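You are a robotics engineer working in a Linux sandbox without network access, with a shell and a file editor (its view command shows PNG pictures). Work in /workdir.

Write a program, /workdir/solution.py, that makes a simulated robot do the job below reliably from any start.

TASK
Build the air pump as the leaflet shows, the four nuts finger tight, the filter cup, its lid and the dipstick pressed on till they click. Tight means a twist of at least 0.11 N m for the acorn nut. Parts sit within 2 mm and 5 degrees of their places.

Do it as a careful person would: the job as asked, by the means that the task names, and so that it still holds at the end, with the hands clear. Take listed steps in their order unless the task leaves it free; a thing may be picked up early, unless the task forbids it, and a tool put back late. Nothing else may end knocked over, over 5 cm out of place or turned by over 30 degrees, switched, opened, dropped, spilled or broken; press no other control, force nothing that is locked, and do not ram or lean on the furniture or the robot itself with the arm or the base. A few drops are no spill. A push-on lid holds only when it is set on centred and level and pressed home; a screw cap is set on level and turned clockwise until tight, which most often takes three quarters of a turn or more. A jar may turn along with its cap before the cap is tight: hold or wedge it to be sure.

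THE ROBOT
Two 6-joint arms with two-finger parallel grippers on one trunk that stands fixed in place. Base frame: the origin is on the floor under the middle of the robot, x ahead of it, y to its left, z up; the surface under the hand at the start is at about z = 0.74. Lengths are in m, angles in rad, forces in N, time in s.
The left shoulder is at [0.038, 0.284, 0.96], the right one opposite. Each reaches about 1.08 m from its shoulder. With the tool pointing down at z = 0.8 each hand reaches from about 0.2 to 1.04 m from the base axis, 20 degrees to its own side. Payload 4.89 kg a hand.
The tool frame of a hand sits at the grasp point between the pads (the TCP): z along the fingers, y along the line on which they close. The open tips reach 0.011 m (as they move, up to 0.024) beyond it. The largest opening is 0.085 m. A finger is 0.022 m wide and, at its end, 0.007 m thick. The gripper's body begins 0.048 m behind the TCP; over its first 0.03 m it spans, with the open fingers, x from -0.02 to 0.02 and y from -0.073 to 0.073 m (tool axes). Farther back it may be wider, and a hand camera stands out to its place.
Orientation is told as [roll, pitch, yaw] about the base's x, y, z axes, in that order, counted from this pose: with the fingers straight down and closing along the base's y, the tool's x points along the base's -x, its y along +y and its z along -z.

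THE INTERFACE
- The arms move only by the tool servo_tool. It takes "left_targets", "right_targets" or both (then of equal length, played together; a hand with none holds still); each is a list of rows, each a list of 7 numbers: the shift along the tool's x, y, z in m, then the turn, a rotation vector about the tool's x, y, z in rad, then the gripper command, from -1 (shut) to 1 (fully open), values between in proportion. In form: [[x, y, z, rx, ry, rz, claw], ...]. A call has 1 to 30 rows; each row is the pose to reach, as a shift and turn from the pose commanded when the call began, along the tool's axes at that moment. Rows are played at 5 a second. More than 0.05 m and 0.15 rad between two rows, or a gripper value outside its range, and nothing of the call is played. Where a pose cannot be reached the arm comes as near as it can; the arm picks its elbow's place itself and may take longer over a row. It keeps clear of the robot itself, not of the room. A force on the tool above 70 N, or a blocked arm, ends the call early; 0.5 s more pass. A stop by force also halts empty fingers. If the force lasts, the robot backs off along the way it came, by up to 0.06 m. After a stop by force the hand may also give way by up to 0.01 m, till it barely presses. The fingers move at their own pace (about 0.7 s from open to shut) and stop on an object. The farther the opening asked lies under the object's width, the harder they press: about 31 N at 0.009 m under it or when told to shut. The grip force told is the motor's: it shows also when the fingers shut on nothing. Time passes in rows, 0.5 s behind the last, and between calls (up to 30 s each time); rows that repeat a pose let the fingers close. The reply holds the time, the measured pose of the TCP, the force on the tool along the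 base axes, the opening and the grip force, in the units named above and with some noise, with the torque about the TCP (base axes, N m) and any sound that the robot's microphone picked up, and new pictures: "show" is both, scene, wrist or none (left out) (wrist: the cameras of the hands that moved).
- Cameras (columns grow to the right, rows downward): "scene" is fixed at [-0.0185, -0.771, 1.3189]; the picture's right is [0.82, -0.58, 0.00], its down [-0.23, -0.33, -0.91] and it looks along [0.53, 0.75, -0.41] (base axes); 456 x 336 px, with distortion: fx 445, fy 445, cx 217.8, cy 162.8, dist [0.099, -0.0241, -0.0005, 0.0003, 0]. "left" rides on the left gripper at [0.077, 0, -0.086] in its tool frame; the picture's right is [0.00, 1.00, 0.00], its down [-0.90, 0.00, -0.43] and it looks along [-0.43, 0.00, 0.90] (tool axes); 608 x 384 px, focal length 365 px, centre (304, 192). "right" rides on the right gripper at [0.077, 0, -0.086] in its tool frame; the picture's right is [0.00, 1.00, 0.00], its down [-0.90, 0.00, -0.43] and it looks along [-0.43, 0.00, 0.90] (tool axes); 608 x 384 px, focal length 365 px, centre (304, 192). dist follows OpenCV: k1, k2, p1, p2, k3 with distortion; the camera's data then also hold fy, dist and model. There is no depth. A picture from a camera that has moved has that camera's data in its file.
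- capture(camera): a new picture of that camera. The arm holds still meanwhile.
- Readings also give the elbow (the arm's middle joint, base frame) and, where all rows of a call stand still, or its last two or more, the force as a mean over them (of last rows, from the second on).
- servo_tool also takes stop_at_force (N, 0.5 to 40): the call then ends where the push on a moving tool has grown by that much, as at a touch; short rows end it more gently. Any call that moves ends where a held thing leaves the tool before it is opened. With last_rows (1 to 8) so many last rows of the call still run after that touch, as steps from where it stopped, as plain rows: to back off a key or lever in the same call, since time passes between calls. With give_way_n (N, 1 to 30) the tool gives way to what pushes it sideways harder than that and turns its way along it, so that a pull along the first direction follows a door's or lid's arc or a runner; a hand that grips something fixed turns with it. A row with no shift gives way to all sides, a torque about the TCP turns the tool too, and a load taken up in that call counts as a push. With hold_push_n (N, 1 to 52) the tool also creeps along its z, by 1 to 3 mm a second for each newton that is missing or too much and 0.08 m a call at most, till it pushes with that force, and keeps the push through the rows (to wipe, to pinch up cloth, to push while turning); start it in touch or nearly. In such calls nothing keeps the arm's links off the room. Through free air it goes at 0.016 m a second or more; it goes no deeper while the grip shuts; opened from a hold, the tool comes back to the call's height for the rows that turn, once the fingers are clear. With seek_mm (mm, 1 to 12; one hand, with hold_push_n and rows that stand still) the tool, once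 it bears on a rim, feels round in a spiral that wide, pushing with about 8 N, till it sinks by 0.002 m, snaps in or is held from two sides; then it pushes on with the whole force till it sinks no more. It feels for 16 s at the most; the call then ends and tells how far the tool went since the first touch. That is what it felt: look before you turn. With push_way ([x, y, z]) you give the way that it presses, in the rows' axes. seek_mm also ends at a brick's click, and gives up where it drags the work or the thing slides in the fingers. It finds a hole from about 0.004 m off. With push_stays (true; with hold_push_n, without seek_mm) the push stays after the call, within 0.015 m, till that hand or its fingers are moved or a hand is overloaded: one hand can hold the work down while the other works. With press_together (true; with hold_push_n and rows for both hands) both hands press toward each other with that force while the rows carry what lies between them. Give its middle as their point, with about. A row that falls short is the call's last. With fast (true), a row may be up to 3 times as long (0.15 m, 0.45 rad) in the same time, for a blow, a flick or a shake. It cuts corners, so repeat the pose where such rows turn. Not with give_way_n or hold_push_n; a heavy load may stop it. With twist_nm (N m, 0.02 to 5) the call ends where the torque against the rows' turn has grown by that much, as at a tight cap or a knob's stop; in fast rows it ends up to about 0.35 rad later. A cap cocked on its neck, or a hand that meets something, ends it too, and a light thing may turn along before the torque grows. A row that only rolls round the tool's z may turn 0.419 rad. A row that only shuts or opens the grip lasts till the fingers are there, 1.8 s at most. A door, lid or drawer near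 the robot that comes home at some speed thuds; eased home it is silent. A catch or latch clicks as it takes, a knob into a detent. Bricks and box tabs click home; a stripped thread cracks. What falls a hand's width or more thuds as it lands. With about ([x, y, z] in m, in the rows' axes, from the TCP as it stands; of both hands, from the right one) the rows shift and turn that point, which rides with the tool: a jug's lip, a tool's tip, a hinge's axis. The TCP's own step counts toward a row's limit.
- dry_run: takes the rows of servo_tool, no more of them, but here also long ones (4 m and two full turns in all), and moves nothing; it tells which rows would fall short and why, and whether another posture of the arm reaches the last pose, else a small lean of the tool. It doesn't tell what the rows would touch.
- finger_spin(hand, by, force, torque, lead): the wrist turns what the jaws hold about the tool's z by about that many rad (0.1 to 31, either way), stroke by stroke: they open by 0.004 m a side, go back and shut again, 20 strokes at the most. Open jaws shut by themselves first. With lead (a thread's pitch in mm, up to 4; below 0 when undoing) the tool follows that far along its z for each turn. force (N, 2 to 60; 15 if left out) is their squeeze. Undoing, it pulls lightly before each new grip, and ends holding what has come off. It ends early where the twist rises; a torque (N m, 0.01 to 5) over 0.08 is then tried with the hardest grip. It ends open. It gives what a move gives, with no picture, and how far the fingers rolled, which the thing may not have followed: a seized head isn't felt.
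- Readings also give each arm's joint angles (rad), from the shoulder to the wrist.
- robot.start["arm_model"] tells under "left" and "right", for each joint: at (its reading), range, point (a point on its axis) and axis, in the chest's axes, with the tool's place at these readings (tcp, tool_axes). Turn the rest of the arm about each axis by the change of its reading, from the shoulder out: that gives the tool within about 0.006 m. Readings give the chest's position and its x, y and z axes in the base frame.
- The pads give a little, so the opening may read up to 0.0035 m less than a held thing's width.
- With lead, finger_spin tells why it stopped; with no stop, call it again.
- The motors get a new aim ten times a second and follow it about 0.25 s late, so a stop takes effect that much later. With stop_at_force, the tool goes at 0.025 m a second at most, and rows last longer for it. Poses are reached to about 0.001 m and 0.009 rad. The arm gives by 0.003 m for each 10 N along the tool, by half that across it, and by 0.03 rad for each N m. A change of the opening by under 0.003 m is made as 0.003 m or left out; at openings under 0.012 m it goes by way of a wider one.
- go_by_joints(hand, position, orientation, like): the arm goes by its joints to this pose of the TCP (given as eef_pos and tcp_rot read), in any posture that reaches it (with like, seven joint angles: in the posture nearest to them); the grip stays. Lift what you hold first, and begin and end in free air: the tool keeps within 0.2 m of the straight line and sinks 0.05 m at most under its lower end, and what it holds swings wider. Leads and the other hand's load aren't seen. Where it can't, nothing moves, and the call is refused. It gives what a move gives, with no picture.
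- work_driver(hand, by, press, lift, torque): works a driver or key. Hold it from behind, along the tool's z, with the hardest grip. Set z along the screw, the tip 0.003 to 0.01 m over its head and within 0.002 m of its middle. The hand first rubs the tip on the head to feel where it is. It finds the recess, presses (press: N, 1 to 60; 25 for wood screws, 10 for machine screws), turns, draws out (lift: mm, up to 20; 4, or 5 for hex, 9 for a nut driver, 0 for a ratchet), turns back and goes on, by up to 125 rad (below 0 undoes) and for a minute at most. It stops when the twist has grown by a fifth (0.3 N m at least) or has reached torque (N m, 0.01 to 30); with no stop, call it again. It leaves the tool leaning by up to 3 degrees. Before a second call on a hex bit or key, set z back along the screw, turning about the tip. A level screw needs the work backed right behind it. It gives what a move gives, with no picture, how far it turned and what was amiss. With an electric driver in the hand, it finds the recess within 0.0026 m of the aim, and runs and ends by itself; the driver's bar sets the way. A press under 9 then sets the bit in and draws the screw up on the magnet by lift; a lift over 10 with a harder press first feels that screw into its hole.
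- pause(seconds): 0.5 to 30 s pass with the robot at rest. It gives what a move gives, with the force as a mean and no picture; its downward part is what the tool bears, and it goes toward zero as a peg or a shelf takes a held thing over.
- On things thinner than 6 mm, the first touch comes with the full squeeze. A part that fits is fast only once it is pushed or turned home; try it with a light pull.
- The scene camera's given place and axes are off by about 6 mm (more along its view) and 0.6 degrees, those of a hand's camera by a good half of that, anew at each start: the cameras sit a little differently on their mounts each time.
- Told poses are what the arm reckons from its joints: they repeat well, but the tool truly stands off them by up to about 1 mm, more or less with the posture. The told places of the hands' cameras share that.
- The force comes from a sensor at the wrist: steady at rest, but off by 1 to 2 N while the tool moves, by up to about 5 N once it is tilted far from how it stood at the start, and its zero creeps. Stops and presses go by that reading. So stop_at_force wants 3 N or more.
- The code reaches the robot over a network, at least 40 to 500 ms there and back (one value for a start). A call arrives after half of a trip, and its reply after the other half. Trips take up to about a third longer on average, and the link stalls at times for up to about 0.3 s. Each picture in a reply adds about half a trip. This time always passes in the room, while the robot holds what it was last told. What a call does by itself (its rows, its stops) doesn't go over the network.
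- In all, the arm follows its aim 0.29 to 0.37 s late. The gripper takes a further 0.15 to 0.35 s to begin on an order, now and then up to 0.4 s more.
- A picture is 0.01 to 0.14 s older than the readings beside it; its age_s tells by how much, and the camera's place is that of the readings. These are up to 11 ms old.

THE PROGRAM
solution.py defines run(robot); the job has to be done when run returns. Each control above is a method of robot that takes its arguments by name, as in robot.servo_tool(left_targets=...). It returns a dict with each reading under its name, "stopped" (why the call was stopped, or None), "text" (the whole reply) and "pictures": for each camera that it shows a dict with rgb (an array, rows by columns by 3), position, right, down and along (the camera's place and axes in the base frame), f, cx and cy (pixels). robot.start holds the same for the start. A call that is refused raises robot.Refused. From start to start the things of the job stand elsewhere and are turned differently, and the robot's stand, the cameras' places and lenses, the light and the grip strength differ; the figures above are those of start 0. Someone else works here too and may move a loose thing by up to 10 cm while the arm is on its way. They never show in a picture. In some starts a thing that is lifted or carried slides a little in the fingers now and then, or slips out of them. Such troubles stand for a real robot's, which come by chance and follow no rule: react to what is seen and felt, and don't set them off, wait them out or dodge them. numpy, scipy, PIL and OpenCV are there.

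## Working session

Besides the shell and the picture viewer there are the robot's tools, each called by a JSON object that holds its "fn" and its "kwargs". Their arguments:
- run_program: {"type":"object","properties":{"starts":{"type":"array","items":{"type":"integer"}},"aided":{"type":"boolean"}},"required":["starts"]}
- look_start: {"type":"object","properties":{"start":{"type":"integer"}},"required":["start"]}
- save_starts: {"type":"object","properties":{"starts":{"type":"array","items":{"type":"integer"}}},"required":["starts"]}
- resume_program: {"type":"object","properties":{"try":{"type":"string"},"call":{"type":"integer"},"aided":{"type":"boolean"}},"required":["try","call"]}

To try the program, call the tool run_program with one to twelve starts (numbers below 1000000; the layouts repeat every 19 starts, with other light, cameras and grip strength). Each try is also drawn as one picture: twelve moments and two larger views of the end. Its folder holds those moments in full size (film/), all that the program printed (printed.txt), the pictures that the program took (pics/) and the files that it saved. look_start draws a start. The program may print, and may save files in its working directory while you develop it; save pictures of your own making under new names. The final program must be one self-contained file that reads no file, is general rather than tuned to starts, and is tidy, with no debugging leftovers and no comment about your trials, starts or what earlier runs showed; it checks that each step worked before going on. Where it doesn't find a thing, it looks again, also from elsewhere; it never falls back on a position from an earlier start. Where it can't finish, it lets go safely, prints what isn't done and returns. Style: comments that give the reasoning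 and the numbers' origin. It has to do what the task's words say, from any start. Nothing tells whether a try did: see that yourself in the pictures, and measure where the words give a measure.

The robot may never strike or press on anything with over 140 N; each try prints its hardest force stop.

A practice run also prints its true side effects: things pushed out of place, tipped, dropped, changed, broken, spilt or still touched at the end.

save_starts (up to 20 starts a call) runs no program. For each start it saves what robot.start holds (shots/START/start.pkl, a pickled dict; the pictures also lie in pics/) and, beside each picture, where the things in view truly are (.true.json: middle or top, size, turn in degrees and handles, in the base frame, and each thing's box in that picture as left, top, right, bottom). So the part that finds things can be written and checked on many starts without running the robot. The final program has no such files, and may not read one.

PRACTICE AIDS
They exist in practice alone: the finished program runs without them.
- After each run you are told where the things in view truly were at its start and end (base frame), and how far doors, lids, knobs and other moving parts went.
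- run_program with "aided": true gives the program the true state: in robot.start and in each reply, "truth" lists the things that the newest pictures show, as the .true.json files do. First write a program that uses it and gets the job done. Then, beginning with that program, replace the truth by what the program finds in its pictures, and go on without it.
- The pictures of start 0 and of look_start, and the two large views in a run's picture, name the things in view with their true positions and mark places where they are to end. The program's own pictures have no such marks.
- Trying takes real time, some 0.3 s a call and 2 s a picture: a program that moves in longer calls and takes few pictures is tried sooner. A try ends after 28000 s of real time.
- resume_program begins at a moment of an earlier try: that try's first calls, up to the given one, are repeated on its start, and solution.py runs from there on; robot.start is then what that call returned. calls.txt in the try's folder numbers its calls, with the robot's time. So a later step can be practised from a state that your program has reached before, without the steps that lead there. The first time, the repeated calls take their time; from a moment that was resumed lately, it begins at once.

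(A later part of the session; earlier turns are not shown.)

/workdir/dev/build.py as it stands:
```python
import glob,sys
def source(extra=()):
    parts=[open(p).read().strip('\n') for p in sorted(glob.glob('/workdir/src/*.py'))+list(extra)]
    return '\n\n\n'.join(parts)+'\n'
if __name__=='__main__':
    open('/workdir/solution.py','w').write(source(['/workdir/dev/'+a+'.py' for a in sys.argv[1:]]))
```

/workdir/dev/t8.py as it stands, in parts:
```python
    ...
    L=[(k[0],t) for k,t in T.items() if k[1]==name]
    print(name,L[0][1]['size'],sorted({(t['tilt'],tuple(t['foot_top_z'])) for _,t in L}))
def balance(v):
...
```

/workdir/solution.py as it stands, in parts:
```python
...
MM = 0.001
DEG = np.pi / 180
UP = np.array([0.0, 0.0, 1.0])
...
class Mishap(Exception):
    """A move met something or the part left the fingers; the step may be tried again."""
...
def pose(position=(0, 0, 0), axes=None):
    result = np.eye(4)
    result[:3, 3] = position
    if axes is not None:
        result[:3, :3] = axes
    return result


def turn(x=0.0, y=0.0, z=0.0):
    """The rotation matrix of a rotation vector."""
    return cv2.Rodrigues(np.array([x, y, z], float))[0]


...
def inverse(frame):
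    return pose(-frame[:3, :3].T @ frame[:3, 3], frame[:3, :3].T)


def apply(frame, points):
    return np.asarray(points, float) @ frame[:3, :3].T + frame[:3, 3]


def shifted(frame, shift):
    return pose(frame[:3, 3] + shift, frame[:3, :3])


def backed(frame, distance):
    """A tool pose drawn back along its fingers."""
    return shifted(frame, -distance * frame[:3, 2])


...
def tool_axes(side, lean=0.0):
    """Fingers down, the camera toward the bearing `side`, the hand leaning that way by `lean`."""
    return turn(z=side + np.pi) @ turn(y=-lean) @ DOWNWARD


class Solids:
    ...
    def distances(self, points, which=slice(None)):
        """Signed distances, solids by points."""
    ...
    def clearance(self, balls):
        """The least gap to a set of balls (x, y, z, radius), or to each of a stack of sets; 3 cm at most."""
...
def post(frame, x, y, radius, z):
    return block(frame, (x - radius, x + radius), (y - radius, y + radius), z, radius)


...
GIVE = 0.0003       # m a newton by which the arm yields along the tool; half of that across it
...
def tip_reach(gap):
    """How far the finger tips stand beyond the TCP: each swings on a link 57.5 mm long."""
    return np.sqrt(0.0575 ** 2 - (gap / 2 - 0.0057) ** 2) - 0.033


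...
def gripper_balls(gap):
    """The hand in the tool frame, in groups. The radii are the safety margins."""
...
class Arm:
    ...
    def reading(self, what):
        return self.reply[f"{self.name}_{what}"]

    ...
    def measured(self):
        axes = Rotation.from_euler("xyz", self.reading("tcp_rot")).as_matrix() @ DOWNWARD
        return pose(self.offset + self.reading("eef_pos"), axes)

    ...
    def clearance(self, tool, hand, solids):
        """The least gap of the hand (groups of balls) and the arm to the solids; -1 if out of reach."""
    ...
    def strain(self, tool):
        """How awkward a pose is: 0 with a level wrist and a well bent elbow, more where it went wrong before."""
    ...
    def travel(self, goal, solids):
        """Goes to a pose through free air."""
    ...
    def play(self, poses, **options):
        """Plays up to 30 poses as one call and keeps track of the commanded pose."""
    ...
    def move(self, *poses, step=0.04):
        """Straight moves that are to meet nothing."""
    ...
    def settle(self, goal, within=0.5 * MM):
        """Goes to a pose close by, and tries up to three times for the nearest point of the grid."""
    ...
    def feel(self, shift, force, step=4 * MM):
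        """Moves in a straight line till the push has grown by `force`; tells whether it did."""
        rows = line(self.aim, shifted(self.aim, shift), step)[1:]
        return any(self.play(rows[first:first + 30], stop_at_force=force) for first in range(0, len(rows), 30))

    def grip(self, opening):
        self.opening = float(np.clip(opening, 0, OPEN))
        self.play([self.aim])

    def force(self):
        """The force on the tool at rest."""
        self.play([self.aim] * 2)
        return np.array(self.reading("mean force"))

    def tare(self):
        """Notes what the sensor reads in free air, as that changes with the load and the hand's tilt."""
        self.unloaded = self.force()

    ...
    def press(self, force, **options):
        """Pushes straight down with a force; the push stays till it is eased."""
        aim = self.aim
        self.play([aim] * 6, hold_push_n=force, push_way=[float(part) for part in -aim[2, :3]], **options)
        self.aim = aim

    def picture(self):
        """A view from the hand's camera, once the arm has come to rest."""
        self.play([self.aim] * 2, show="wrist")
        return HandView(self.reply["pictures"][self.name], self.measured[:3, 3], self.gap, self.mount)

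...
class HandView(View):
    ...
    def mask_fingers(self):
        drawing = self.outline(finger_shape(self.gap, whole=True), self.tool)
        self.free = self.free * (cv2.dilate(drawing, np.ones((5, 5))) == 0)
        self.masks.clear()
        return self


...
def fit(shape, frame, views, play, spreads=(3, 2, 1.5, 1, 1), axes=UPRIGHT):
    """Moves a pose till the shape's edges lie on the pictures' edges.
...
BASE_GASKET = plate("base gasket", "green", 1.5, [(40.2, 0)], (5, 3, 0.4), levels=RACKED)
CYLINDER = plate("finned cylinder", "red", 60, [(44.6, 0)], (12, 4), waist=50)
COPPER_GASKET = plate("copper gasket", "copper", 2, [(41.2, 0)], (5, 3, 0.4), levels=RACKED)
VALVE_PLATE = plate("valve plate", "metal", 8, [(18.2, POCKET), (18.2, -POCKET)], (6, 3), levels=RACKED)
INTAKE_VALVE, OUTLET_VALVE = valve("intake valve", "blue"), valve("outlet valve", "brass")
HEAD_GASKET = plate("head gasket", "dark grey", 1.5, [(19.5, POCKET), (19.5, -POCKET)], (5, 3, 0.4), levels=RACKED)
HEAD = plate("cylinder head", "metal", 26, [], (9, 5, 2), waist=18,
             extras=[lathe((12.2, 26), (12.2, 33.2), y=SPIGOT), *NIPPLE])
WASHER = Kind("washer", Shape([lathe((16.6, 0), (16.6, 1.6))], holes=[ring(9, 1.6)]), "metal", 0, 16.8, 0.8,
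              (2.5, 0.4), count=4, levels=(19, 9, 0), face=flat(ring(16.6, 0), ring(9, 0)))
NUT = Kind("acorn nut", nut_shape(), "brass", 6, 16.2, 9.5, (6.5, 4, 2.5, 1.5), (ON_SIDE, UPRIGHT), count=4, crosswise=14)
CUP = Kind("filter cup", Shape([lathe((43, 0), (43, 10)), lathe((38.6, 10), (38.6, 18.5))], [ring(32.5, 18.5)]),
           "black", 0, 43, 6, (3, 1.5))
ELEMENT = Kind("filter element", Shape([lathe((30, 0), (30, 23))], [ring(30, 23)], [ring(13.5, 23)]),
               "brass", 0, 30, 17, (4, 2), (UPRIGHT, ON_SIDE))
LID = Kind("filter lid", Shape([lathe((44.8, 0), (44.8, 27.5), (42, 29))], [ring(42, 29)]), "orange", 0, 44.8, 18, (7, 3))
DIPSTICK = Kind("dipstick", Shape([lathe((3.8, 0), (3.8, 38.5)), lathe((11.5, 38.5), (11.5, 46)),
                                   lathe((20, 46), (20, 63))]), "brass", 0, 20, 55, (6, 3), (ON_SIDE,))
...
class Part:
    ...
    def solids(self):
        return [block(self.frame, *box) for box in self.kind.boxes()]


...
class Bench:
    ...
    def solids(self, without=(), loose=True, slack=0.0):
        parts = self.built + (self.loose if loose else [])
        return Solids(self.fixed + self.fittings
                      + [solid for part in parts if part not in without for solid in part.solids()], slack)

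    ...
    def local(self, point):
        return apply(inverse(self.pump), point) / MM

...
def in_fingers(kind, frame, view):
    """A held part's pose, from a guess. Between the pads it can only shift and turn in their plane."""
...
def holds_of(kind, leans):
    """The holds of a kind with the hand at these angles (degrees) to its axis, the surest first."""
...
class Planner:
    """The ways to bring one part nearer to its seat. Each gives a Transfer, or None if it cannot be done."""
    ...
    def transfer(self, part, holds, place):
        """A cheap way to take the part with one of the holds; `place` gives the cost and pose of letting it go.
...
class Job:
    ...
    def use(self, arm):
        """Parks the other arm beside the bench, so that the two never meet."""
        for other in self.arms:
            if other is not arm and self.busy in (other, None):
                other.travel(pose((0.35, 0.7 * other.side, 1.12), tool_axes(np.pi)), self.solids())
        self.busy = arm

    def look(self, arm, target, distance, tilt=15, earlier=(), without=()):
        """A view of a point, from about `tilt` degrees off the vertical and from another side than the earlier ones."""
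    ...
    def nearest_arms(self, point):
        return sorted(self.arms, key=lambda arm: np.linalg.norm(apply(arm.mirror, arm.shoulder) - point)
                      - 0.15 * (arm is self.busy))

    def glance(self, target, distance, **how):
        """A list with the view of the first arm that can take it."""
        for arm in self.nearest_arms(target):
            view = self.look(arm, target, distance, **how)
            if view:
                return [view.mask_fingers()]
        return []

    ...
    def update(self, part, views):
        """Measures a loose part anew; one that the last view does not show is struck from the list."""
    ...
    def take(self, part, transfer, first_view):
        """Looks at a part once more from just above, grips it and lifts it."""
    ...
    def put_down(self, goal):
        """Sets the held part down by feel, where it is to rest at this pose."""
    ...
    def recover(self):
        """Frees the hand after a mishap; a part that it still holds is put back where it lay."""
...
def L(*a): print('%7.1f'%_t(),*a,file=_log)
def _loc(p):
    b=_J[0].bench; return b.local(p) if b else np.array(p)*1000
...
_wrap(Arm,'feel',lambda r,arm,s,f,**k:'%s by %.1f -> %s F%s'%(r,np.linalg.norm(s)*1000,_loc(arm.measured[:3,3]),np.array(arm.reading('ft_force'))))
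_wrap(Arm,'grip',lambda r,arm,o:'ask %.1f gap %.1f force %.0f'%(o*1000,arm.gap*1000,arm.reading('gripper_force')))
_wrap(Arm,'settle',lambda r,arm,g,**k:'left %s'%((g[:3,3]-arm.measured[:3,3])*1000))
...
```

View /workdir/runs/023_start101/film.png

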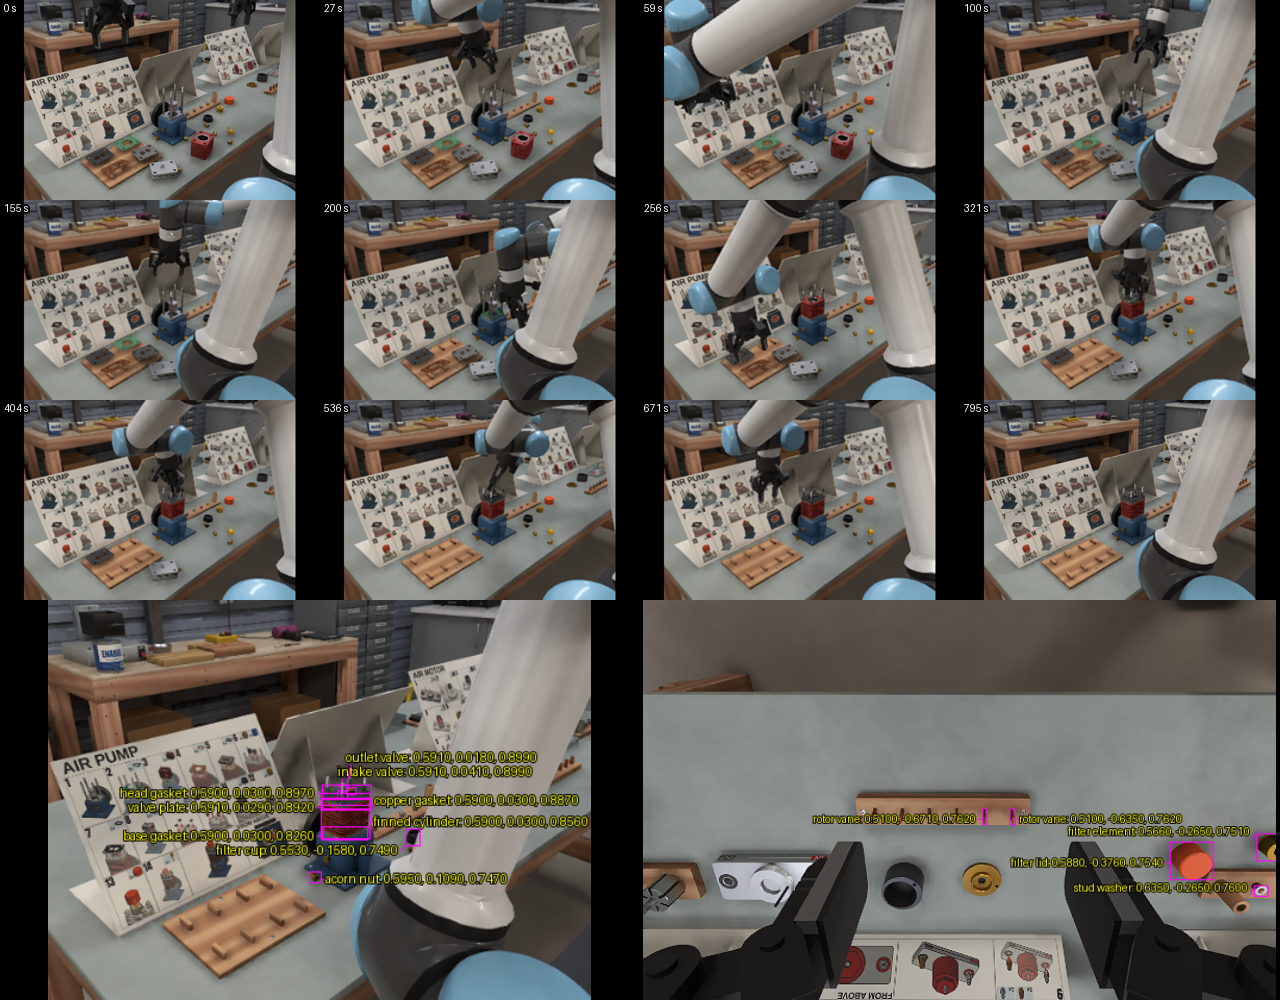

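```bash
cd /workdir; ls runs/023_start101 runs/023_start101/film | head -40; ls runs/023_start101/pics | wc -l;  ls runs/023_start101/pics | tail -4; echo; grep -v settle runs/023_start104/log.txt | awk '/===== acorn/{f=1} f' | cut -c1-150 | grep -v 'in_fingers\|grip ask\|feel' | head -50
```

```text
runs/023_start101:
bench.pkl
calls.txt
film
film.png
log.txt
pics
pics.pkl
printed.txt
solution.py
states.pkl

runs/023_start101/film:
00_0s.png
01_27s.png
02_59s.png
03_100s.png
04_155s.png
05_200s.png
06_256s.png
07_321s.png
08_404s.png
09_536s.png
10_671s.png
11_795s.png
160
311_right.json
311_right.png
313_right.json
313_right.png

  593.2 ===== acorn nut calls 280
  593.2 choose right  straight=True cost 0.2 open 26 pick [ -19.8 -264.4   27.4] side175 lean0 place [ 19.5  31.  212.6] side-120 lean0 
  598.5 update #67 [ -24.1 -259.2    7.1] yaw40 tilt90.0 score 0.87 err[ 0.3 -0.2  0.9] tilt90 
  598.5 choose right  straight=False cost 1.0 open 28 pick [ -18.  -266.6   27.6] side130 lean0 place [ -50.  -255.    27.5] side-90 lean0 [2.1s]
  605.3 update #68 [ -24.1 -259.2    7.2] yaw40 tilt90.0 score 0.88 err[ 0.3 -0.2  0.9] tilt90 
  622.2 put_down [ -50.  -264.5    7. ] yaw-180 tilt90.0 
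  622.2 choose right  straight=False cost 9.3 open 28 pick [ -93.1 -340.4   26.3] side168 lean45 place [ -95.  -310.2   22.2] side90 lean45 
  626.4 update #70 [-117.1 -335.6    7.2] yaw77 tilt90.0 score 0.87 err[ 0.6 -0.1  1. ] tilt90 
  626.4 choose right  straight=False cost 9.0 open 28 pick [ -95.5 -340.5   27. ] side167 lean45 place [-110.  -310.2   22.2] side90 lean45 
  631.6 update #71 [-117.  -335.5    6.4] yaw77 tilt90.0 score 0.83 err[0.7 0.1 0.2] tilt90 
  648.8 put_down [-110. -330.    0.] yaw0 tilt0.0 
  648.8 choose right  straight=False cost 1.1 open 28 pick [-107.6 -331.4   27.2] side150 lean9 place [-107.2 -315.5   27.2] side170 lean9 
  654.7 update #73 [-108.7 -328.7   -0.3] yaw-0 tilt0.0 score 0.75 err[0.3 1.  0.4] tilt0 
  654.7 choose right  straight=False cost 1.2 open 26 pick [-105.5 -328.8   29.4] side180 lean9 place [-106.8 -315.    29.7] side180 lean9 
  658.1 update #74 [-108.7 -328.9   -0.4] yaw0 tilt0.0 score 0.79 err[0.3 0.9 0.3] tilt0 
  670.3 put_down [-110. -315.    0.] yaw0 tilt0.0 
  670.3 choose right  straight=False cost 1.1 open 28 pick [-107.6 -316.4   27.2] side150 lean9 place [-107.2 -315.5   27.2] side170 lean9 
  673.4 update #76 [-109.8 -314.6   -0.1] yaw-0 tilt0.0 score 0.78 err[0.2 1.2 0.7] tilt0 
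  673.4 choose right  straight=False cost 1.1 open 26 pick [-106.6 -314.6   29.7] side180 lean9 place [-106.8 -315.    29.7] side180 lean9 
  676.7 update #77 [-110.  -314.6    0.7] yaw0 tilt0.0 score 0.82 err[0.  1.1 1.4] tilt0 
  689.4 put_down [-110. -315.    0.] yaw0 tilt0.0 
  689.4 choose right  straight=False cost 1.1 open 28 pick [-107.6 -316.4   27.2] side150 lean9 place [-107.2 -315.5   27.2] side170 lean9 
  692.6 update #79 [-110.2 -315.    -0.2] yaw0 tilt0.0 score 0.76 err[-0.2  0.7  0.5] tilt0 
  692.6 choose right  straight=False cost 1.2 open 26 pick [-107.  -315.    29.6] side-180 lean9 place [-106.8 -315.    29.7] side180 lean9 
  696.3 update #80 [-110.6 -315.2    2.2] yaw0 tilt0.0 score 0.77 err[-0.5  0.5  2.9] tilt0 
  709.1 put_down [-110. -315.    0.] yaw0 tilt0.0 
  709.1 choose right  straight=False cost 1.1 open 28 pick [-107.6 -316.4   27.2] side150 lean9 place [-107.2 -315.5   27.2] side170 lean9 
  712.2 update #82 [-108.8 -314.7    0. ] yaw1 tilt0.0 score 0.76 err[0.2 1.  0.8] tilt0 
  712.2 choose right  straight=False cost 1.1 open 28 pick [-106.4 -316.1   27.3] side151 lean9 place [-107.2 -315.5   27.2] side170 lean9 
  716.4 update #83 [-108.9 -314.7    1.6] yaw0 tilt0.0 score 0.78 err[0.1 1.  2.3] tilt0 
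  729.5 put_down [-110. -315.    0.] yaw20 tilt0.0 
  729.5 choose right  straight=False cost 1.1 open 28 pick [-107.2 -315.5   27.2] side170 lean9 place [-107.2 -315.5   27.2] side170 lean9 
  732.6 update #85 [-109.8 -314.9   -0.1] yaw20 tilt0.0 score 0.78 err[0.2 0.9 0.6] tilt0 
  732.6 choose right  straight=False cost 1.1 open 28 pick [-107.  -315.4   27.2] side170 lean9 place [-107.2 -315.5   27.2] side170 lean9 
  736.3 update #86 [-110.1 -315.     1.3] yaw20 tilt0.0 score 0.77 err[-0.1  0.7  2. ] tilt0 
  748.4 put_down [-110. -315.    0.] yaw20 tilt0.0 
  748.4 choose right  straight=False cost 1.1 open 28 pick [-107.2 -315.5   27.2] side170 lean9 place [-107.2 -315.5   27.2] side170 lean9 
  751.7 update #88 [-109.6 -314.7   -0.1] yaw20 tilt0.0 score 0.78 err[0.4 1.  0.6] tilt0 
  751.7 choose right  straight=False cost 1.1 open 28 pick [-106.8 -315.2   27.1] side170 lean9 place [-107.2 -315.5   27.2] side170 lean9 
  755.2 update #89 [-109.9 -314.8    1.6] yaw20 tilt0.0 score 0.77 err[0.1 0.9 2.3] tilt0 
  768.1 put_down [-110. -315.    0.] yaw20 tilt0.0 
  768.1 choose right  straight=False cost 1.1 open 28 pick [-107.2 -315.5   27.2] side170 lean9 place [-107.2 -315.5   27.2] side170 lean9 
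  771.2 update #91 [-109.5 -315.    -0.1] yaw19 tilt0.0 score 0.76 err[0.5 0.7 0.6] tilt0 
  771.2 choose right  straight=False cost 1.1 open 28 pick [-106.7 -315.6   27.1] side169 lean9 place [-107.2 -315.5   27.2] side170 lean9 
  775.0 update #92 [-109.6 -315.1    1.5] yaw20 tilt0.0 score 0.76 err[0.4 0.7 2.2] tilt0 
  787.3 put_down [-110. -315.    0.] yaw20 tilt0.0 
  787.3 choose right  straight=False cost 1.1 open 28 pick [-107.2 -315.5   27.2] side170 lean9 place [-107.2 -315.5   27.2] side170 lean9 
  790.2 update #94 [-109.2 -314.9   -0.1] yaw20 tilt0.0 score 0.77 err[-0.2  0.8  0.6] tilt0 
  790.2 choose right  straight=False cost 1.2 open 28 pick [-106.1 -315.5   29.6] side170 lean9 place [-106.8 -315.6   29.7] side170 lean9 
  793.9 update #95 [-109.6 -315.2    1.7] yaw19 tilt0.0 score 0.74 err[-0.6  0.5  2.4] tilt0 
```

```bash
cd /workdir; python3 - <<'E'
import re,glob,numpy as np
for f in sorted(glob.glob('runs/023_*/log.txt')):
    kind=None;n=0
    for l in open(f):
        if '=====' in l: kind=l.split('=====')[1].split('calls')[0].strip()
        m=re.search(r'in_fingers #(\d+) moved\(tool\) \[(.*?)\] rot \[(.*?)\] support (\S+) \(was (\S+)\) (.*)',l)
        if m:
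            n+=1; mv=np.array(m[2].split(),float); r=np.array(m[3].split(),float)
            e=re.search(r'err\[(.*?)\]',m[6]); e=np.array(e[1].split(),float) if e else np.zeros(3)
            if np.linalg.norm(mv)>1.3 or np.abs(r).max()>3 or 1.8<np.linalg.norm(e)<12 or float(m[4])<.45: print(f[14:17],kind,'#'+m[1],mv,r,m[4],m[5],m[6][:40])
E
for s in 113 95 98 111 108; do grep -h 'lower False\|tamp\|seen_on.*False\|seek_mm' runs/023_start$s/log.txt | cut -c1-110 | sed "s/^/$s /"; done
```

```text
100 intake valve #35 [0.3 0.  0. ] [ 0. -2.  0.] 0.64 0.52 err[ 0.1  0.2 -1.8] tilt0 
101 copper gasket #27 [-0.   0.   0.2] [-0.2  0.6  0.1] 0.54 0.40 err[-1.   0.2  1.5] tilt2 
101 intake valve #35 [ 0.3  0.  -0.6] [-0. -4. -0.] 0.76 0.60 err[ 0.1  0.5 -0.9] tilt0 
103 outlet valve #42 [-0.6 -0.1  0. ] [-0.   0.3 -0. ] 0.83 0.49 err[-0.1  0.2 -2. ] tilt1 
104 outlet valve #41 [-0.7  0.1  1.1] [ 0.   3.6 -0. ] 0.78 0.69 err[ 0.4  0.6 -1.5] tilt0 
104 acorn nut #78 [ 0.1 -0.  -0. ] [-0.  -0.1  0. ] 0.79 0.76 err[-0.   0.3  1.8] tilt0 
104 acorn nut #81 [ 0.1 -0.  -0. ] [-0.  -0.4 -0. ] 0.85 0.83 err[ 0.  -0.2  2.8] tilt0 
104 acorn nut #84 [ 0.2  0.  -0. ] [-0.  -0.4  0. ] 0.84 0.81 err[0.3 0.7 2.9] tilt0 
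104 acorn nut #87 [-0.   0.  -0.1] [ 0. -0.  0.] 0.86 0.85 err[0.4 0.8 2.5] tilt0 
104 acorn nut #90 [-0.   0.  -0.1] [-0. -0. -0.] 0.82 0.82 err[0.3 0.7 2.1] tilt0 
104 acorn nut #93 [-0.   0.  -0.1] [-0.  -0.3 -0. ] 0.84 0.84 err[0.4 1.2 1.9] tilt0 
104 acorn nut #96 [ 0.1 -0.  -0. ] [-0.  -0.5 -0. ] 0.82 0.82 err[-0.6  0.8  2.5] tilt0 
104 acorn nut #99 [ 0.1  0.  -0.1] [-0.  -0.1  0. ] 0.83 0.83 err[0.  0.8 2.2] tilt0 
106 finned cylinder #23 [ 0.7 -0.   4.9] [-0.1 -0.4  0. ] 0.90 0.24 err[0.4 0.  0.3] tilt0 
108 intake valve #37 [-0.3  0.  -0.1] [ 0.  -1.4  0. ] 0.61 0.42 err[ 2.2  0.6 -1.7] tilt0 
108 outlet valve #41 [-0.2 -0.2  0.1] [-0.   1.4  0. ] 0.71 0.65 err[ 1.6  0.6 -1.2] tilt0 
111 cylinder head #50 [1.2 0.  6.9] [ 0.1 -0.6 -0. ] 0.75 0.15 err[-0.2  0.5  0.4] tilt1 
111 filter lid #121 [0.  0.1 2.2] [-0.1  1.2 -0. ] 0.83 0.23 err[ 0.1  0.3 -0.1] tilt0 
111 dipstick #125 [-0.7  0.2  1.4] [-0.   7.8  0. ] 0.77 0.53 err[-0.4  0.3 -5.1] tilt90 
112 outlet valve #39 [-0.6  0.1  2. ] [ 0.  3. -0.] 0.71 0.48 err[ 0.   0.1 -1.9] tilt0 
112 washer #66 [-0.   0.  -0.1] [-0.  -4.6  0. ] 0.82 0.72 err[ 0.2 -1.  -0.7] tilt90 
113 cylinder head #48 [ 0.8  0.  -1.2] [-0.  -0.6  0.1] 0.75 0.52 err[-0.1  1.3 -0.4] tilt0 
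113 dipstick #127 [ 0.6 -0.6 -0.5] [-0.1 -0.9  0.1] 0.39 0.27 truth - 
95/ dipstick #131 [ 0.6  0.1 -0.9] [ 0.  -1.3 -0. ] 0.26 0.21 truth - 
96/ outlet valve #39 [-0.8  0.  -0.1] [0.  0.9 0. ] 0.80 0.33 err[ 1.   1.5 -3.5] tilt0 
98/ outlet valve #39 [-0.3 -0.1  0. ] [-0.   0.1  0. ] 0.75 0.66 err[ 0.7  0.5 -1.9] tilt0 
98/ washer #51 [-0.1 -0.  -0. ] [ 0.  0. -0.] 0.71 0.70 err[-0.1 -0.2  1.8] tilt0 
98/ acorn nut #79 [-0.  -0.2  2.2] [-0.  -0.8  0. ] 0.55 0.20 err[-0.3 -0.3  1.1] tilt90 
113  1819.3 tamp done 
113  1851.0 play {'hold_push_n': 10, 'seek_mm': 3} F[-0.1 -0.1  1.2] at [  0.8   4.8 228.8] right joints allow a t
113  1969.0 play {'hold_push_n': 10, 'seek_mm': 3} F[-0.8  1.1  0.3] at [-66.3  -3.7  88.3] right joints allow a t
95   259.2 play {'hold_push_n': 10, 'seek_mm': 3} F[-1.  -0.1  1.2] at [  1.1   0.6 143.3] right joints allow a t
95  1857.1 tamp done 
98  1938.4 play {'hold_push_n': 10, 'seek_mm': 3} F[-1.7 -2.   4. ] at [-68.1   0.1  84.5] right joints allow a t
111   627.5 play {'hold_push_n': 10, 'seek_mm': 3} F[ 0.  -0.1  0.9] at [ 17.8  31.2 207.4] left joints allow a tu
```

```bash
cd /workdir; f(){ echo "--- $1"; awk -v a=$2 -v b=$3 '$1+0>=a && $1+0<=b' runs/023_start$1/log.txt | grep -v 'settle\|ease\|recover ok' | cut -c1-135; }; f 112 623 751; f 103 605 722; f 96 579 632; f 111 560 700
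```

```text
--- 112
  623.7 update #62 [ 102.9 -304.9    2. ] yaw0 tilt0.0 score 0.88 err[-0.2  0.6  2.1] tilt0 [1.4s]
  623.7 choose right  straight=True cost 0.9 open 29 pick [ 102.9 -304.9   26.9] side165 lean0 place [ 19.5 -31.  208.3] side-150 lean0
  631.0   ! update Mishap the washer is not where it was
  635.6 grip ask 34.8 gap 34.8 force 0 
  637.1 choose NONE [ 103.9 -305.3   -2.9] yaw0 tilt0.0 [3.8s]
  645.7 update #64 [ 102.9 -305.2   -1.3] yaw0 tilt0.0 score 0.87 err[-0.2  0.3 -1.3] tilt0 [1.4s]
  645.7 choose NONE [ 102.9 -305.2   -1.3] yaw0 tilt0.0 [2.9s]
  645.7 choose right  straight=False cost 2.0 open 22 pick [  91.1 -265.1   28. ] side-121 lean0 place [ -35.  -165.    27.5] side90 le
  660.1 update #65 [  86.3 -272.3    6.2] yaw149 tilt90.0 score 0.83 err[ 0.4  0.7 -0.5] tilt90 
  663.5 feel False by 14.0 -> [  91.3 -263.9   27.3] F[-0.7 -0.1  1.1] 
  665.1 grip ask 6.2 gap 16.1 force 26 
  675.6 in_fingers #66 moved(tool) [-0.   0.  -0.1] rot [-0.  -4.6  0. ] support 0.82 (was 0.72) err[ 0.2 -1.  -0.7] tilt90 
  679.3 feel True by 20.0 -> [ -34.7 -167.1   26.3] F[-1.1  0.   0.9] 
  681.0 grip ask 23.1 gap 23.3 force 0 
  682.2 put_down [ -35.  -155.5    7. ] yaw0 tilt90.0 
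  682.2 choose NONE [ 102.9 -305.2   -1.3] yaw0 tilt0.0 [4.7s]
  691.6 update #67 [ 102.8 -305.    -1. ] yaw0 tilt0.0 score 0.78 err[-0.2  0.5 -0.9] tilt0 [1.3s]
  691.6 choose NONE [ 102.8 -305.    -1. ] yaw0 tilt0.0 [4.8s]
  691.6 choose right  straight=False cost 2.2 open 22 pick [  92.4 -371.    28.6] side106 lean9 place [ -95.  -311.8   27.2] side-90 le
  704.5 update #68 [  89.3 -358.1    8.1] yaw16 tilt90.0 score 0.81 err[-0.1 -0.2  1.4] tilt90 
  707.7 feel False by 14.4 -> [  92.1 -370.2   28.6] F[-1.2 -0.5  1.6] 
  709.4 grip ask 6.2 gap 15.1 force 20 
  720.2 in_fingers #69 moved(tool) [0.2 0.3 0.1] rot [ 0.   0.5 -0.1] support 0.52 (was 0.40) err[0.2 0.2 1.7] tilt89 
  723.9 feel True by 20.0 -> [ -93.7 -312.1   31.8] F[-0.3 -0.1  0.8] 
  725.5 grip ask 22.1 gap 22.3 force 0 
  726.6 put_down [ -95.  -324.5    7. ] yaw180 tilt90.0 
  726.6 choose NONE [ 102.8 -305.    -1. ] yaw0 tilt0.0 [3.3s]
  734.5 update #70 [ 103.  -304.8   -1.7] yaw0 tilt0.0 score 0.93 err[-0.1  0.7 -1.6] tilt0 [1.4s]
  734.5 choose NONE [ 103.  -304.8   -1.7] yaw0 tilt0.0 [4.1s]
  734.5 choose NONE [ 103.  -304.8   -1.7] yaw0 tilt0.0 [3.6s]
  734.5   ! install Failed there is no way to grip the washer where it lies
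  751.0 end, cpu 118 calls 298 pics 71
--- 103
  605.6 update #62 [  44.1 -210.    10.7] yaw0 tilt0.0 score 0.52 err[-0.5  0.7  1.6] tilt0 [1.4s]
  605.6 choose left  straight=True cost 1.1 open 29 pick [  44.1 -210.    35.5] side90 lean0 place [ 19.5 -31.  208.3] side165 lean0 
  611.0 update #63 [  44.3 -210.3    9.9] yaw0 tilt0.0 score 0.66 err[-0.3  0.5  0.9] tilt0 
  614.5 feel False by 4.2 -> [  44.8 -210.1   34.5] F[-0.8 -0.3  0.5] 
  616.1 grip ask 6.8 gap 8.0 force 1 
  623.4 grip ask 13.6 gap 13.6 force 0 
  624.6 choose left  straight=True cost 1.3 open 29 pick [  44.3 -210.3   34.8] side-90 lean0 place [ 19.5 -31.  208.3] side165 lean0 
  628.2   ! update Mishap the washer is not where it was
  633.5 grip ask 19.6 gap 19.6 force 0 
  655.0 choose right  straight=True cost 1.0 open 29 pick [  44.2 -210.1   36. ] side-90 lean0 place [ 19.5 -31.  208.3] side-135 lean0
  660.1 update #66 [  44.6 -210.7    7.8] yaw0 tilt0.0 score 0.94 err[ 0.   0.1 -1.3] tilt0 [1.3s]
  660.1 choose NONE [  44.6 -210.7    7.8] yaw0 tilt0.0 [5.1s]
  660.1 choose right  straight=False cost 0.8 open 28 pick [ -25.7 -223.2   28. ] side132 lean0 place [ -50.  -195.    27.5] side-45 le
  674.2 update #67 [ -31.6 -217.     7.2] yaw43 tilt90.0 score 0.82 err[-0.4 -0.3  0.3] tilt90 
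  677.1 feel False by 14.0 -> [ -25.  -224.1   27.9] F[-0.8  0.5  0. ] 
  678.5 grip ask 6.2 gap 16.0 force 31 
  688.1 in_fingers #68 moved(tool) [-0.1 -0.  -0. ] rot [-0.  -0.1 -0. ] support 0.73 (was 0.74) err[-0.6 -0.8  0.3] tilt90 
  691.4 feel True by 20.0 -> [ -50.2 -194.4   27.7] F[-0.5  0.6  1.6] 
  693.5 grip ask 23.0 gap 23.2 force 0 
  694.6 put_down [ -43.3 -201.7    7. ] yaw-135 tilt90.0 
  694.6 choose NONE [  44.6 -210.7    7.8] yaw0 tilt0.0 [4.9s]
  702.6 update #69 [  44.1 -210.6    7.2] yaw0 tilt0.0 score 0.89 err[-0.4  0.2 -1.9] tilt0 [1.4s]
  702.6 choose NONE [  44.1 -210.6    7.2] yaw0 tilt0.0 [5.2s]
  702.6 choose NONE [  44.1 -210.6    7.2] yaw0 tilt0.0 [5.3s]
  702.6   ! install Failed there is no way to grip the washer where it lies
  722.0 end, cpu 108 calls 299 pics 70
--- 96
  579.9 grip ask 12.1 gap 12.2 force 0 
  599.9 choose right  straight=True cost 0.9 open 29 pick [ 128.7 -278.3   38.3] side180 lean9 place [-21.9  33.4 209. ] side135 lean9 
  604.5   ! update Mishap the washer is not where it was
  607.8 grip ask 70.6 gap 70.7 force 0 
  608.9 choose NONE [ 135.7 -281.5   -0.5] yaw0 tilt0.0 [3.6s]
  615.9 update #65 [ 134.6 -281.2   -3.9] yaw0 tilt0.0 score 0.88 err[-0.9  0.  -5.9] tilt14 
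  615.9 choose NONE [ 134.6 -281.2   -3.9] yaw0 tilt0.0 [4.0s]
  615.9 choose NONE [ 134.6 -281.2   -3.9] yaw0 tilt0.0 [3.7s]
  615.9   ! install Failed there is no way to grip the washer where it lies
  631.9 end, cpu 94 calls 277 pics 66
--- 111
  571.0 in_fingers #50 moved(tool) [1.2 0.  6.9] rot [ 0.1 -0.6 -0. ] support 0.75 (was 0.15) err[-0.2  0.5  0.4] tilt1 
  577.8 feel True by 46.7 -> [  0.2   0.8 193.2] F[-0.2  0.7 -2.8] 
  577.8 lower True lacking 0.2 goal over seat 0.0 
  580.0 grip ask 64.9 gap 65.6 force 0 
  584.7 seen_on #51 off [ 0.3 -0.4 -1.1] tilt 0.1 seat:err[0.2 0.5 0.3] tilt0 
  584.7 ===== washer calls 211
  584.7 choose left  straight=True cost 0.7 open 29 pick [  45.6 -245.    43.6] side165 lean0 place [ 19.5  31.  207.2] side150 lean0 
  593.4 update #52 [  45.5 -244.5   17.4] yaw0 tilt0.0 score 0.94 err[ 0.   0.1 -1.6] tilt0 
  593.4 choose left  straight=True cost 0.7 open 29 pick [  45.5 -244.5   40.1] side120 lean0 place [ 19.5  31.  207.2] side150 lean0 
  601.0 update #53 [  45.2 -244.7   19.9] yaw0 tilt0.0 score 0.91 err[-0.3 -0.1  0.9] tilt0 
  606.6 feel False by 6.3 -> [  45.3 -244.3   42.1] F[-0.4 -0.4  0.5] 
  608.3 grip ask 6.8 gap 16.6 force 25 
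  615.2 in_fingers #54 moved(tool) [0.1 0.  0. ] rot [-0.   0.3 -0. ] support 0.68 (was 0.70) err[ 0.1 -0.6  0.9] tilt0 
  618.5 feel True by 17.8 -> [ 19.   30.9 217. ] F[-1.7  0.2  0.6] 
  620.0 feel True by 10.8 -> [ 19.3  30.8 217.1] F[-0.8  0.  -0.1] 
  627.5 note left stopped=stopped in row 6 (left hand): it sank and bears again, or is held from two sides; the commanded pose is now t
  627.5 play {'hold_push_n': 10, 'seek_mm': 3} F[ 0.  -0.1  0.9] at [ 17.8  31.2 207.4] left joints allow a turn about the tool's z of:
  628.9 lower True lacking -0.3 goal over seat 2.0 
  631.1 grip ask 23.6 gap 23.7 force 0 
  635.9 seen_on #55 off [-0.4  0.4  1.1] tilt 0.2 seat:err[ 0.9 -0.3 -0.5] tilt0 
  635.9 ===== washer calls 233
  635.9 choose left  straight=True cost 0.6 open 29 pick [  45.1 -145.2   42.9] side150 lean0 place [-19.5 -31.  207.2] side135 lean0 
  641.4 update #56 [  44.8 -144.4   21.3] yaw0 tilt0.0 score 0.53 err[-0.3  0.2  2.3] tilt0 
  641.4 choose left  straight=True cost 0.6 open 29 pick [  44.8 -144.4   44. ] side150 lean0 place [-19.5 -31.  207.2] side135 lean0 
  646.1 update #57 [  44.9 -144.6   20.5] yaw0 tilt0.0 score 0.68 err[-0.3  0.1  1.5] tilt0 
  651.8 feel False by 6.3 -> [  44.8 -144.7   43.1] F[-1.3 -0.5  0.3] 
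  653.5 grip ask 6.8 gap 16.6 force 24 
  660.2 in_fingers #58 moved(tool) [ 0.2 -0.1  0. ] rot [-0.  1.  0.] support 0.69 (was 0.63) err[-0.5  0.2  0.8] tilt0 
  663.8 feel False by 18.1 -> [-19.9 -30.5 207.4] F[-1.3  0.2  2.6] 
  663.8 lower True lacking -0.5 goal over seat 2.0 
  666.0 grip ask 23.6 gap 24.0 force 0 
  670.8 seen_on #59 off [0.  0.1 0.5] tilt 0.2 seat:err[-0.3 -0.2 -0.5] tilt0 
  670.8 ===== washer calls 251
  670.8 choose left  straight=True cost 0.6 open 29 pick [  45.3 -195.2   43.2] side120 lean0 place [ 19.5 -31.  208.2] side150 lean0 
  676.4   ! update Mishap the washer is not where it was
  682.7 grip ask 30.0 gap 30.1 force 0 
  684.2 choose left  straight=True cost 0.7 open 29 pick [  45.6 -295.    43.3] side105 lean0 place [ 19.5 -31.  208.2] side150 lean0 
  690.6 update #61 [  45.5 -294.5   18.4] yaw0 tilt0.0 score 0.94 err[-0.2  0.1 -0.6] tilt0 [1.4s]
  690.6 choose left  straight=True cost 0.8 open 29 pick [  45.5 -294.5   41.1] side105 lean0 place [ 19.5 -31.  208.2] side150 lean0 
```

```bash
cd /workdir
cat > dev/exp1.py <<'E'
# ---- experiment: pinching thin parts off the bench, dropping parts ----
import random
def _take(j,part):
    def plan():
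        arms=j.nearest_arms(part.waist)
        return Planner(j.bench,arms,part,type('S',(),dict(kind=part.kind))).transfer(part,holds_of(part.kind,(90,-90) if part.lying else (0,9,-9,18,-18)),lambda arm,hold:(0,part.frame))
    tr=plan()
    if not tr: raise Mishap('no plan')
    view=j.look(tr.arm,part.waist,0.16+part.kind.width*MM/2,without=[part]); j.update(part,[view.mask_fingers()]); tr=plan(); j.use(tr.arm); j.take(part,tr,view); return tr.arm
_loc0=locate
def locate(kind,frame,views,*a):
    p=_loc0(kind,frame,views,*a); b=_J[0].bench
    if kind is WASHER:
        z=min(kind.levels,key=lambda l:abs(b.height+l*MM-p.frame[2,3])); f=p.frame.copy(); f[2,3]=b.height+z*MM
        p.frame=fit(kind.shape,f,views,(.003,.003,0,0,0,0)); p.score=max(p.score,.5)
    return p
WASHER.depths=(4,)
def _tr(arm,kind,near):
    T=[t for t in arm.reply.get('truth') or [] if kind.name in t['name']]
    return min(T,key=lambda t:np.linalg.norm(np.subtract(t['centre'],near)[:2])) if T else None
def _free(j,kind,x,y,side):
    S=j.solids(); c=[j.bench.spot(a,b) for a in range(-140,0,10) for b in range(-400,400,10) if b*side>0]; c=np.array(c)
    r=S.distances(c+5*MM*UP)[1:].min(0); return c[np.argmax(np.minimum(r,.075)-.05*np.linalg.norm(c-j.bench.spot(x,y),axis=1))]
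def pinch(j,kind,rng):
    part=[p for p in j.bench.loose if p.kind is kind and abs(p.frame[2,2])>.99 and p.frame[2,3]>j.bench.height+.014][0]; arm=_take(j,part)
    spot=_free(j,kind,-60,0,-1); goal=pose(spot,part.frame[:3,:3]); hold=j.hold; j.put_down(goal)
    for n in range(3):
        j.glance(spot,.17); t=_tr(j.busy,kind,spot)
        if not t: L('PINCH lost'); return
        arm=j.busy; c=np.array(t['centre']); c[2]=j.bench.height
        sides=[t['yaw']*DEG+k*np.pi for k in (0,1)] if kind is not WASHER else np.arange(12)*30*DEG
        w=kind.width*MM; opening=w+.006; tools=[pose(c+(tip_reach(opening)+.006)*UP,tool_axes(s)) for s in sides]
        tool=min(tools,key=lambda t:arm.strain(t)+9*(arm.clearance(t,gripper_balls(opening),j.solids([part]))<0)); arm.opening=opening
        arm.travel(backed(tool,.02),j.solids([part])); arm.settle(tool); arm.tare()
        arm.feel(-.009*UP,4,step=1*MM); z0=_loc(arm.measured[:3,3])[2]-tip_reach(arm.gap)/MM
        F=rng.choice([0,3,8,15]); under=rng.choice([1.5,3,10])*MM; mode=rng.choice(['hold','plain']) if F else 'plain'
        growth=tip_reach(w)-tip_reach(opening)
        if mode=='hold':
            arm.press(F); arm.opening=w-under; arm.press(F)
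        else:
            arm.play([backed(arm.aim,growth-F*GIVE)]); arm.grip(w-under)
        g1=arm.gap; f1=arm.force()-arm.unloaded; gf=arm.reading('gripper_force')
        arm.play([shifted(arm.aim,(.004*k)*UP) for k in range(1,9)]); arm.aim=arm.measured
        st=arm.play([shifted(arm.aim,.012*UP),shifted(arm.aim,.0)]*2); arm.picture(); t2=_tr(arm,kind,c)
        L('PINCH',kind.name,mode,'F',F,'under',under*1000,'tip z %.1f'%z0,'gap %.1f (%.0fN) push %.0f -> %.1f'%(g1*1000,gf,f1[2],arm.gap*1000),'z %.0f tilt %s'%((t2['centre'][2]-.74)*1000,t2['tilt']) if t2 else None)
        arm.feel(-.04*UP,4); arm.grip(w+.007); arm.move(shifted(arm.aim,.03*UP))
def drop(j,part,rng):
    kind=part.kind; arm=_take(j,part); side=1 if j.bench.local(part.waist)[1]>0 else -1
    y=side*rng.choice([125,125,70]); h=rng.choice([120,215,215]) if abs(y)>100 else 215; tilt=rng.choice([0,15]); moving=rng.choice([0,1])
    low=(apply(inverse(j.hold.tool),kind.shape.corners)[:,2]).max()
    tool=pose(j.bench.spot(-20,y+side*60*moving,h)+low*UP,arm.aim[:3,:3]@turn(y=tilt*DEG)); arm.travel(tool,j.solids())
    if moving: arm.play([shifted(tool,(0,-side*.02,0))]); 
    arm.opening=j.hold.width+.004; st=arm.play([shifted(arm.aim,(0,-side*.03*moving*k,0)) for k in (1,2)]); h1=arm.reply.get('heard'); at=_loc(arm.measured[:3,3])
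    j.held=arm.load=None; r=j.robot.pause(seconds=2); t=None
    for x,yy in ((-40,y),(-40,y*3),(-40,-y),(100,y)):
        j.glance(j.bench.spot(x,yy),.42,tilt=0); T=[q for q in j.busy.reply.get('truth') or [] if kind.name in q['name'] and not any(np.linalg.norm(p.waist-q['centre'])<.03 for p in j.bench.loose if p.kind is kind)]
        if T: t=T[0]; break
    L('DROP',kind.name,'y',y,'h',h,'tilt',tilt,'mov',moving,'heard',h1,r.get('heard'),'->',t and '%s tilt %s'%(_loc(np.array(t['centre'])).round(),t['tilt']))
    if t: j.bench.fittings.append(post(pose(np.array(t['centre'])*(1,1,0)+j.bench.height*UP),0,0,max(t['size'])*550,(0,max(t['foot_top_z'])*1000-740)))
def _build(j):
    rng=random.Random(int(1e4*j.robot.start['left_eef_pos'][0]+1e6*j.robot.start['right_eef_pos'][2]))
    jobs=[(pinch,k) for k in (WASHER,rng.choice([BASE_GASKET,HEAD_GASKET,COPPER_GASKET]))]
    jobs+=[(drop,k) for k in (WASHER,NUT,INTAKE_VALVE,OUTLET_VALVE,DIPSTICK,ELEMENT,CUP,LID,VALVE_PLATE,HEAD,CYLINDER)]
    for f,k in jobs:
        try:
            f(j,k,rng) if f is pinch else f(j,[p for p in j.bench.loose if p.kind is k and (k is not WASHER or p.frame[2,3]>j.bench.height+.014)][0],rng)
        except Exception as e:
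            L('EXP failed',k.name,repr(e),traceback.format_exc()[-200:].replace('\n','|'))
            try: j.recover()
            except Exception: j.held=j.busy.load=None
Job.build=_build
E
python3 dev/build.py log exp1; python3 -c "import ast;ast.parse(open('solution.py').read())"
```

```text
(no output)
```

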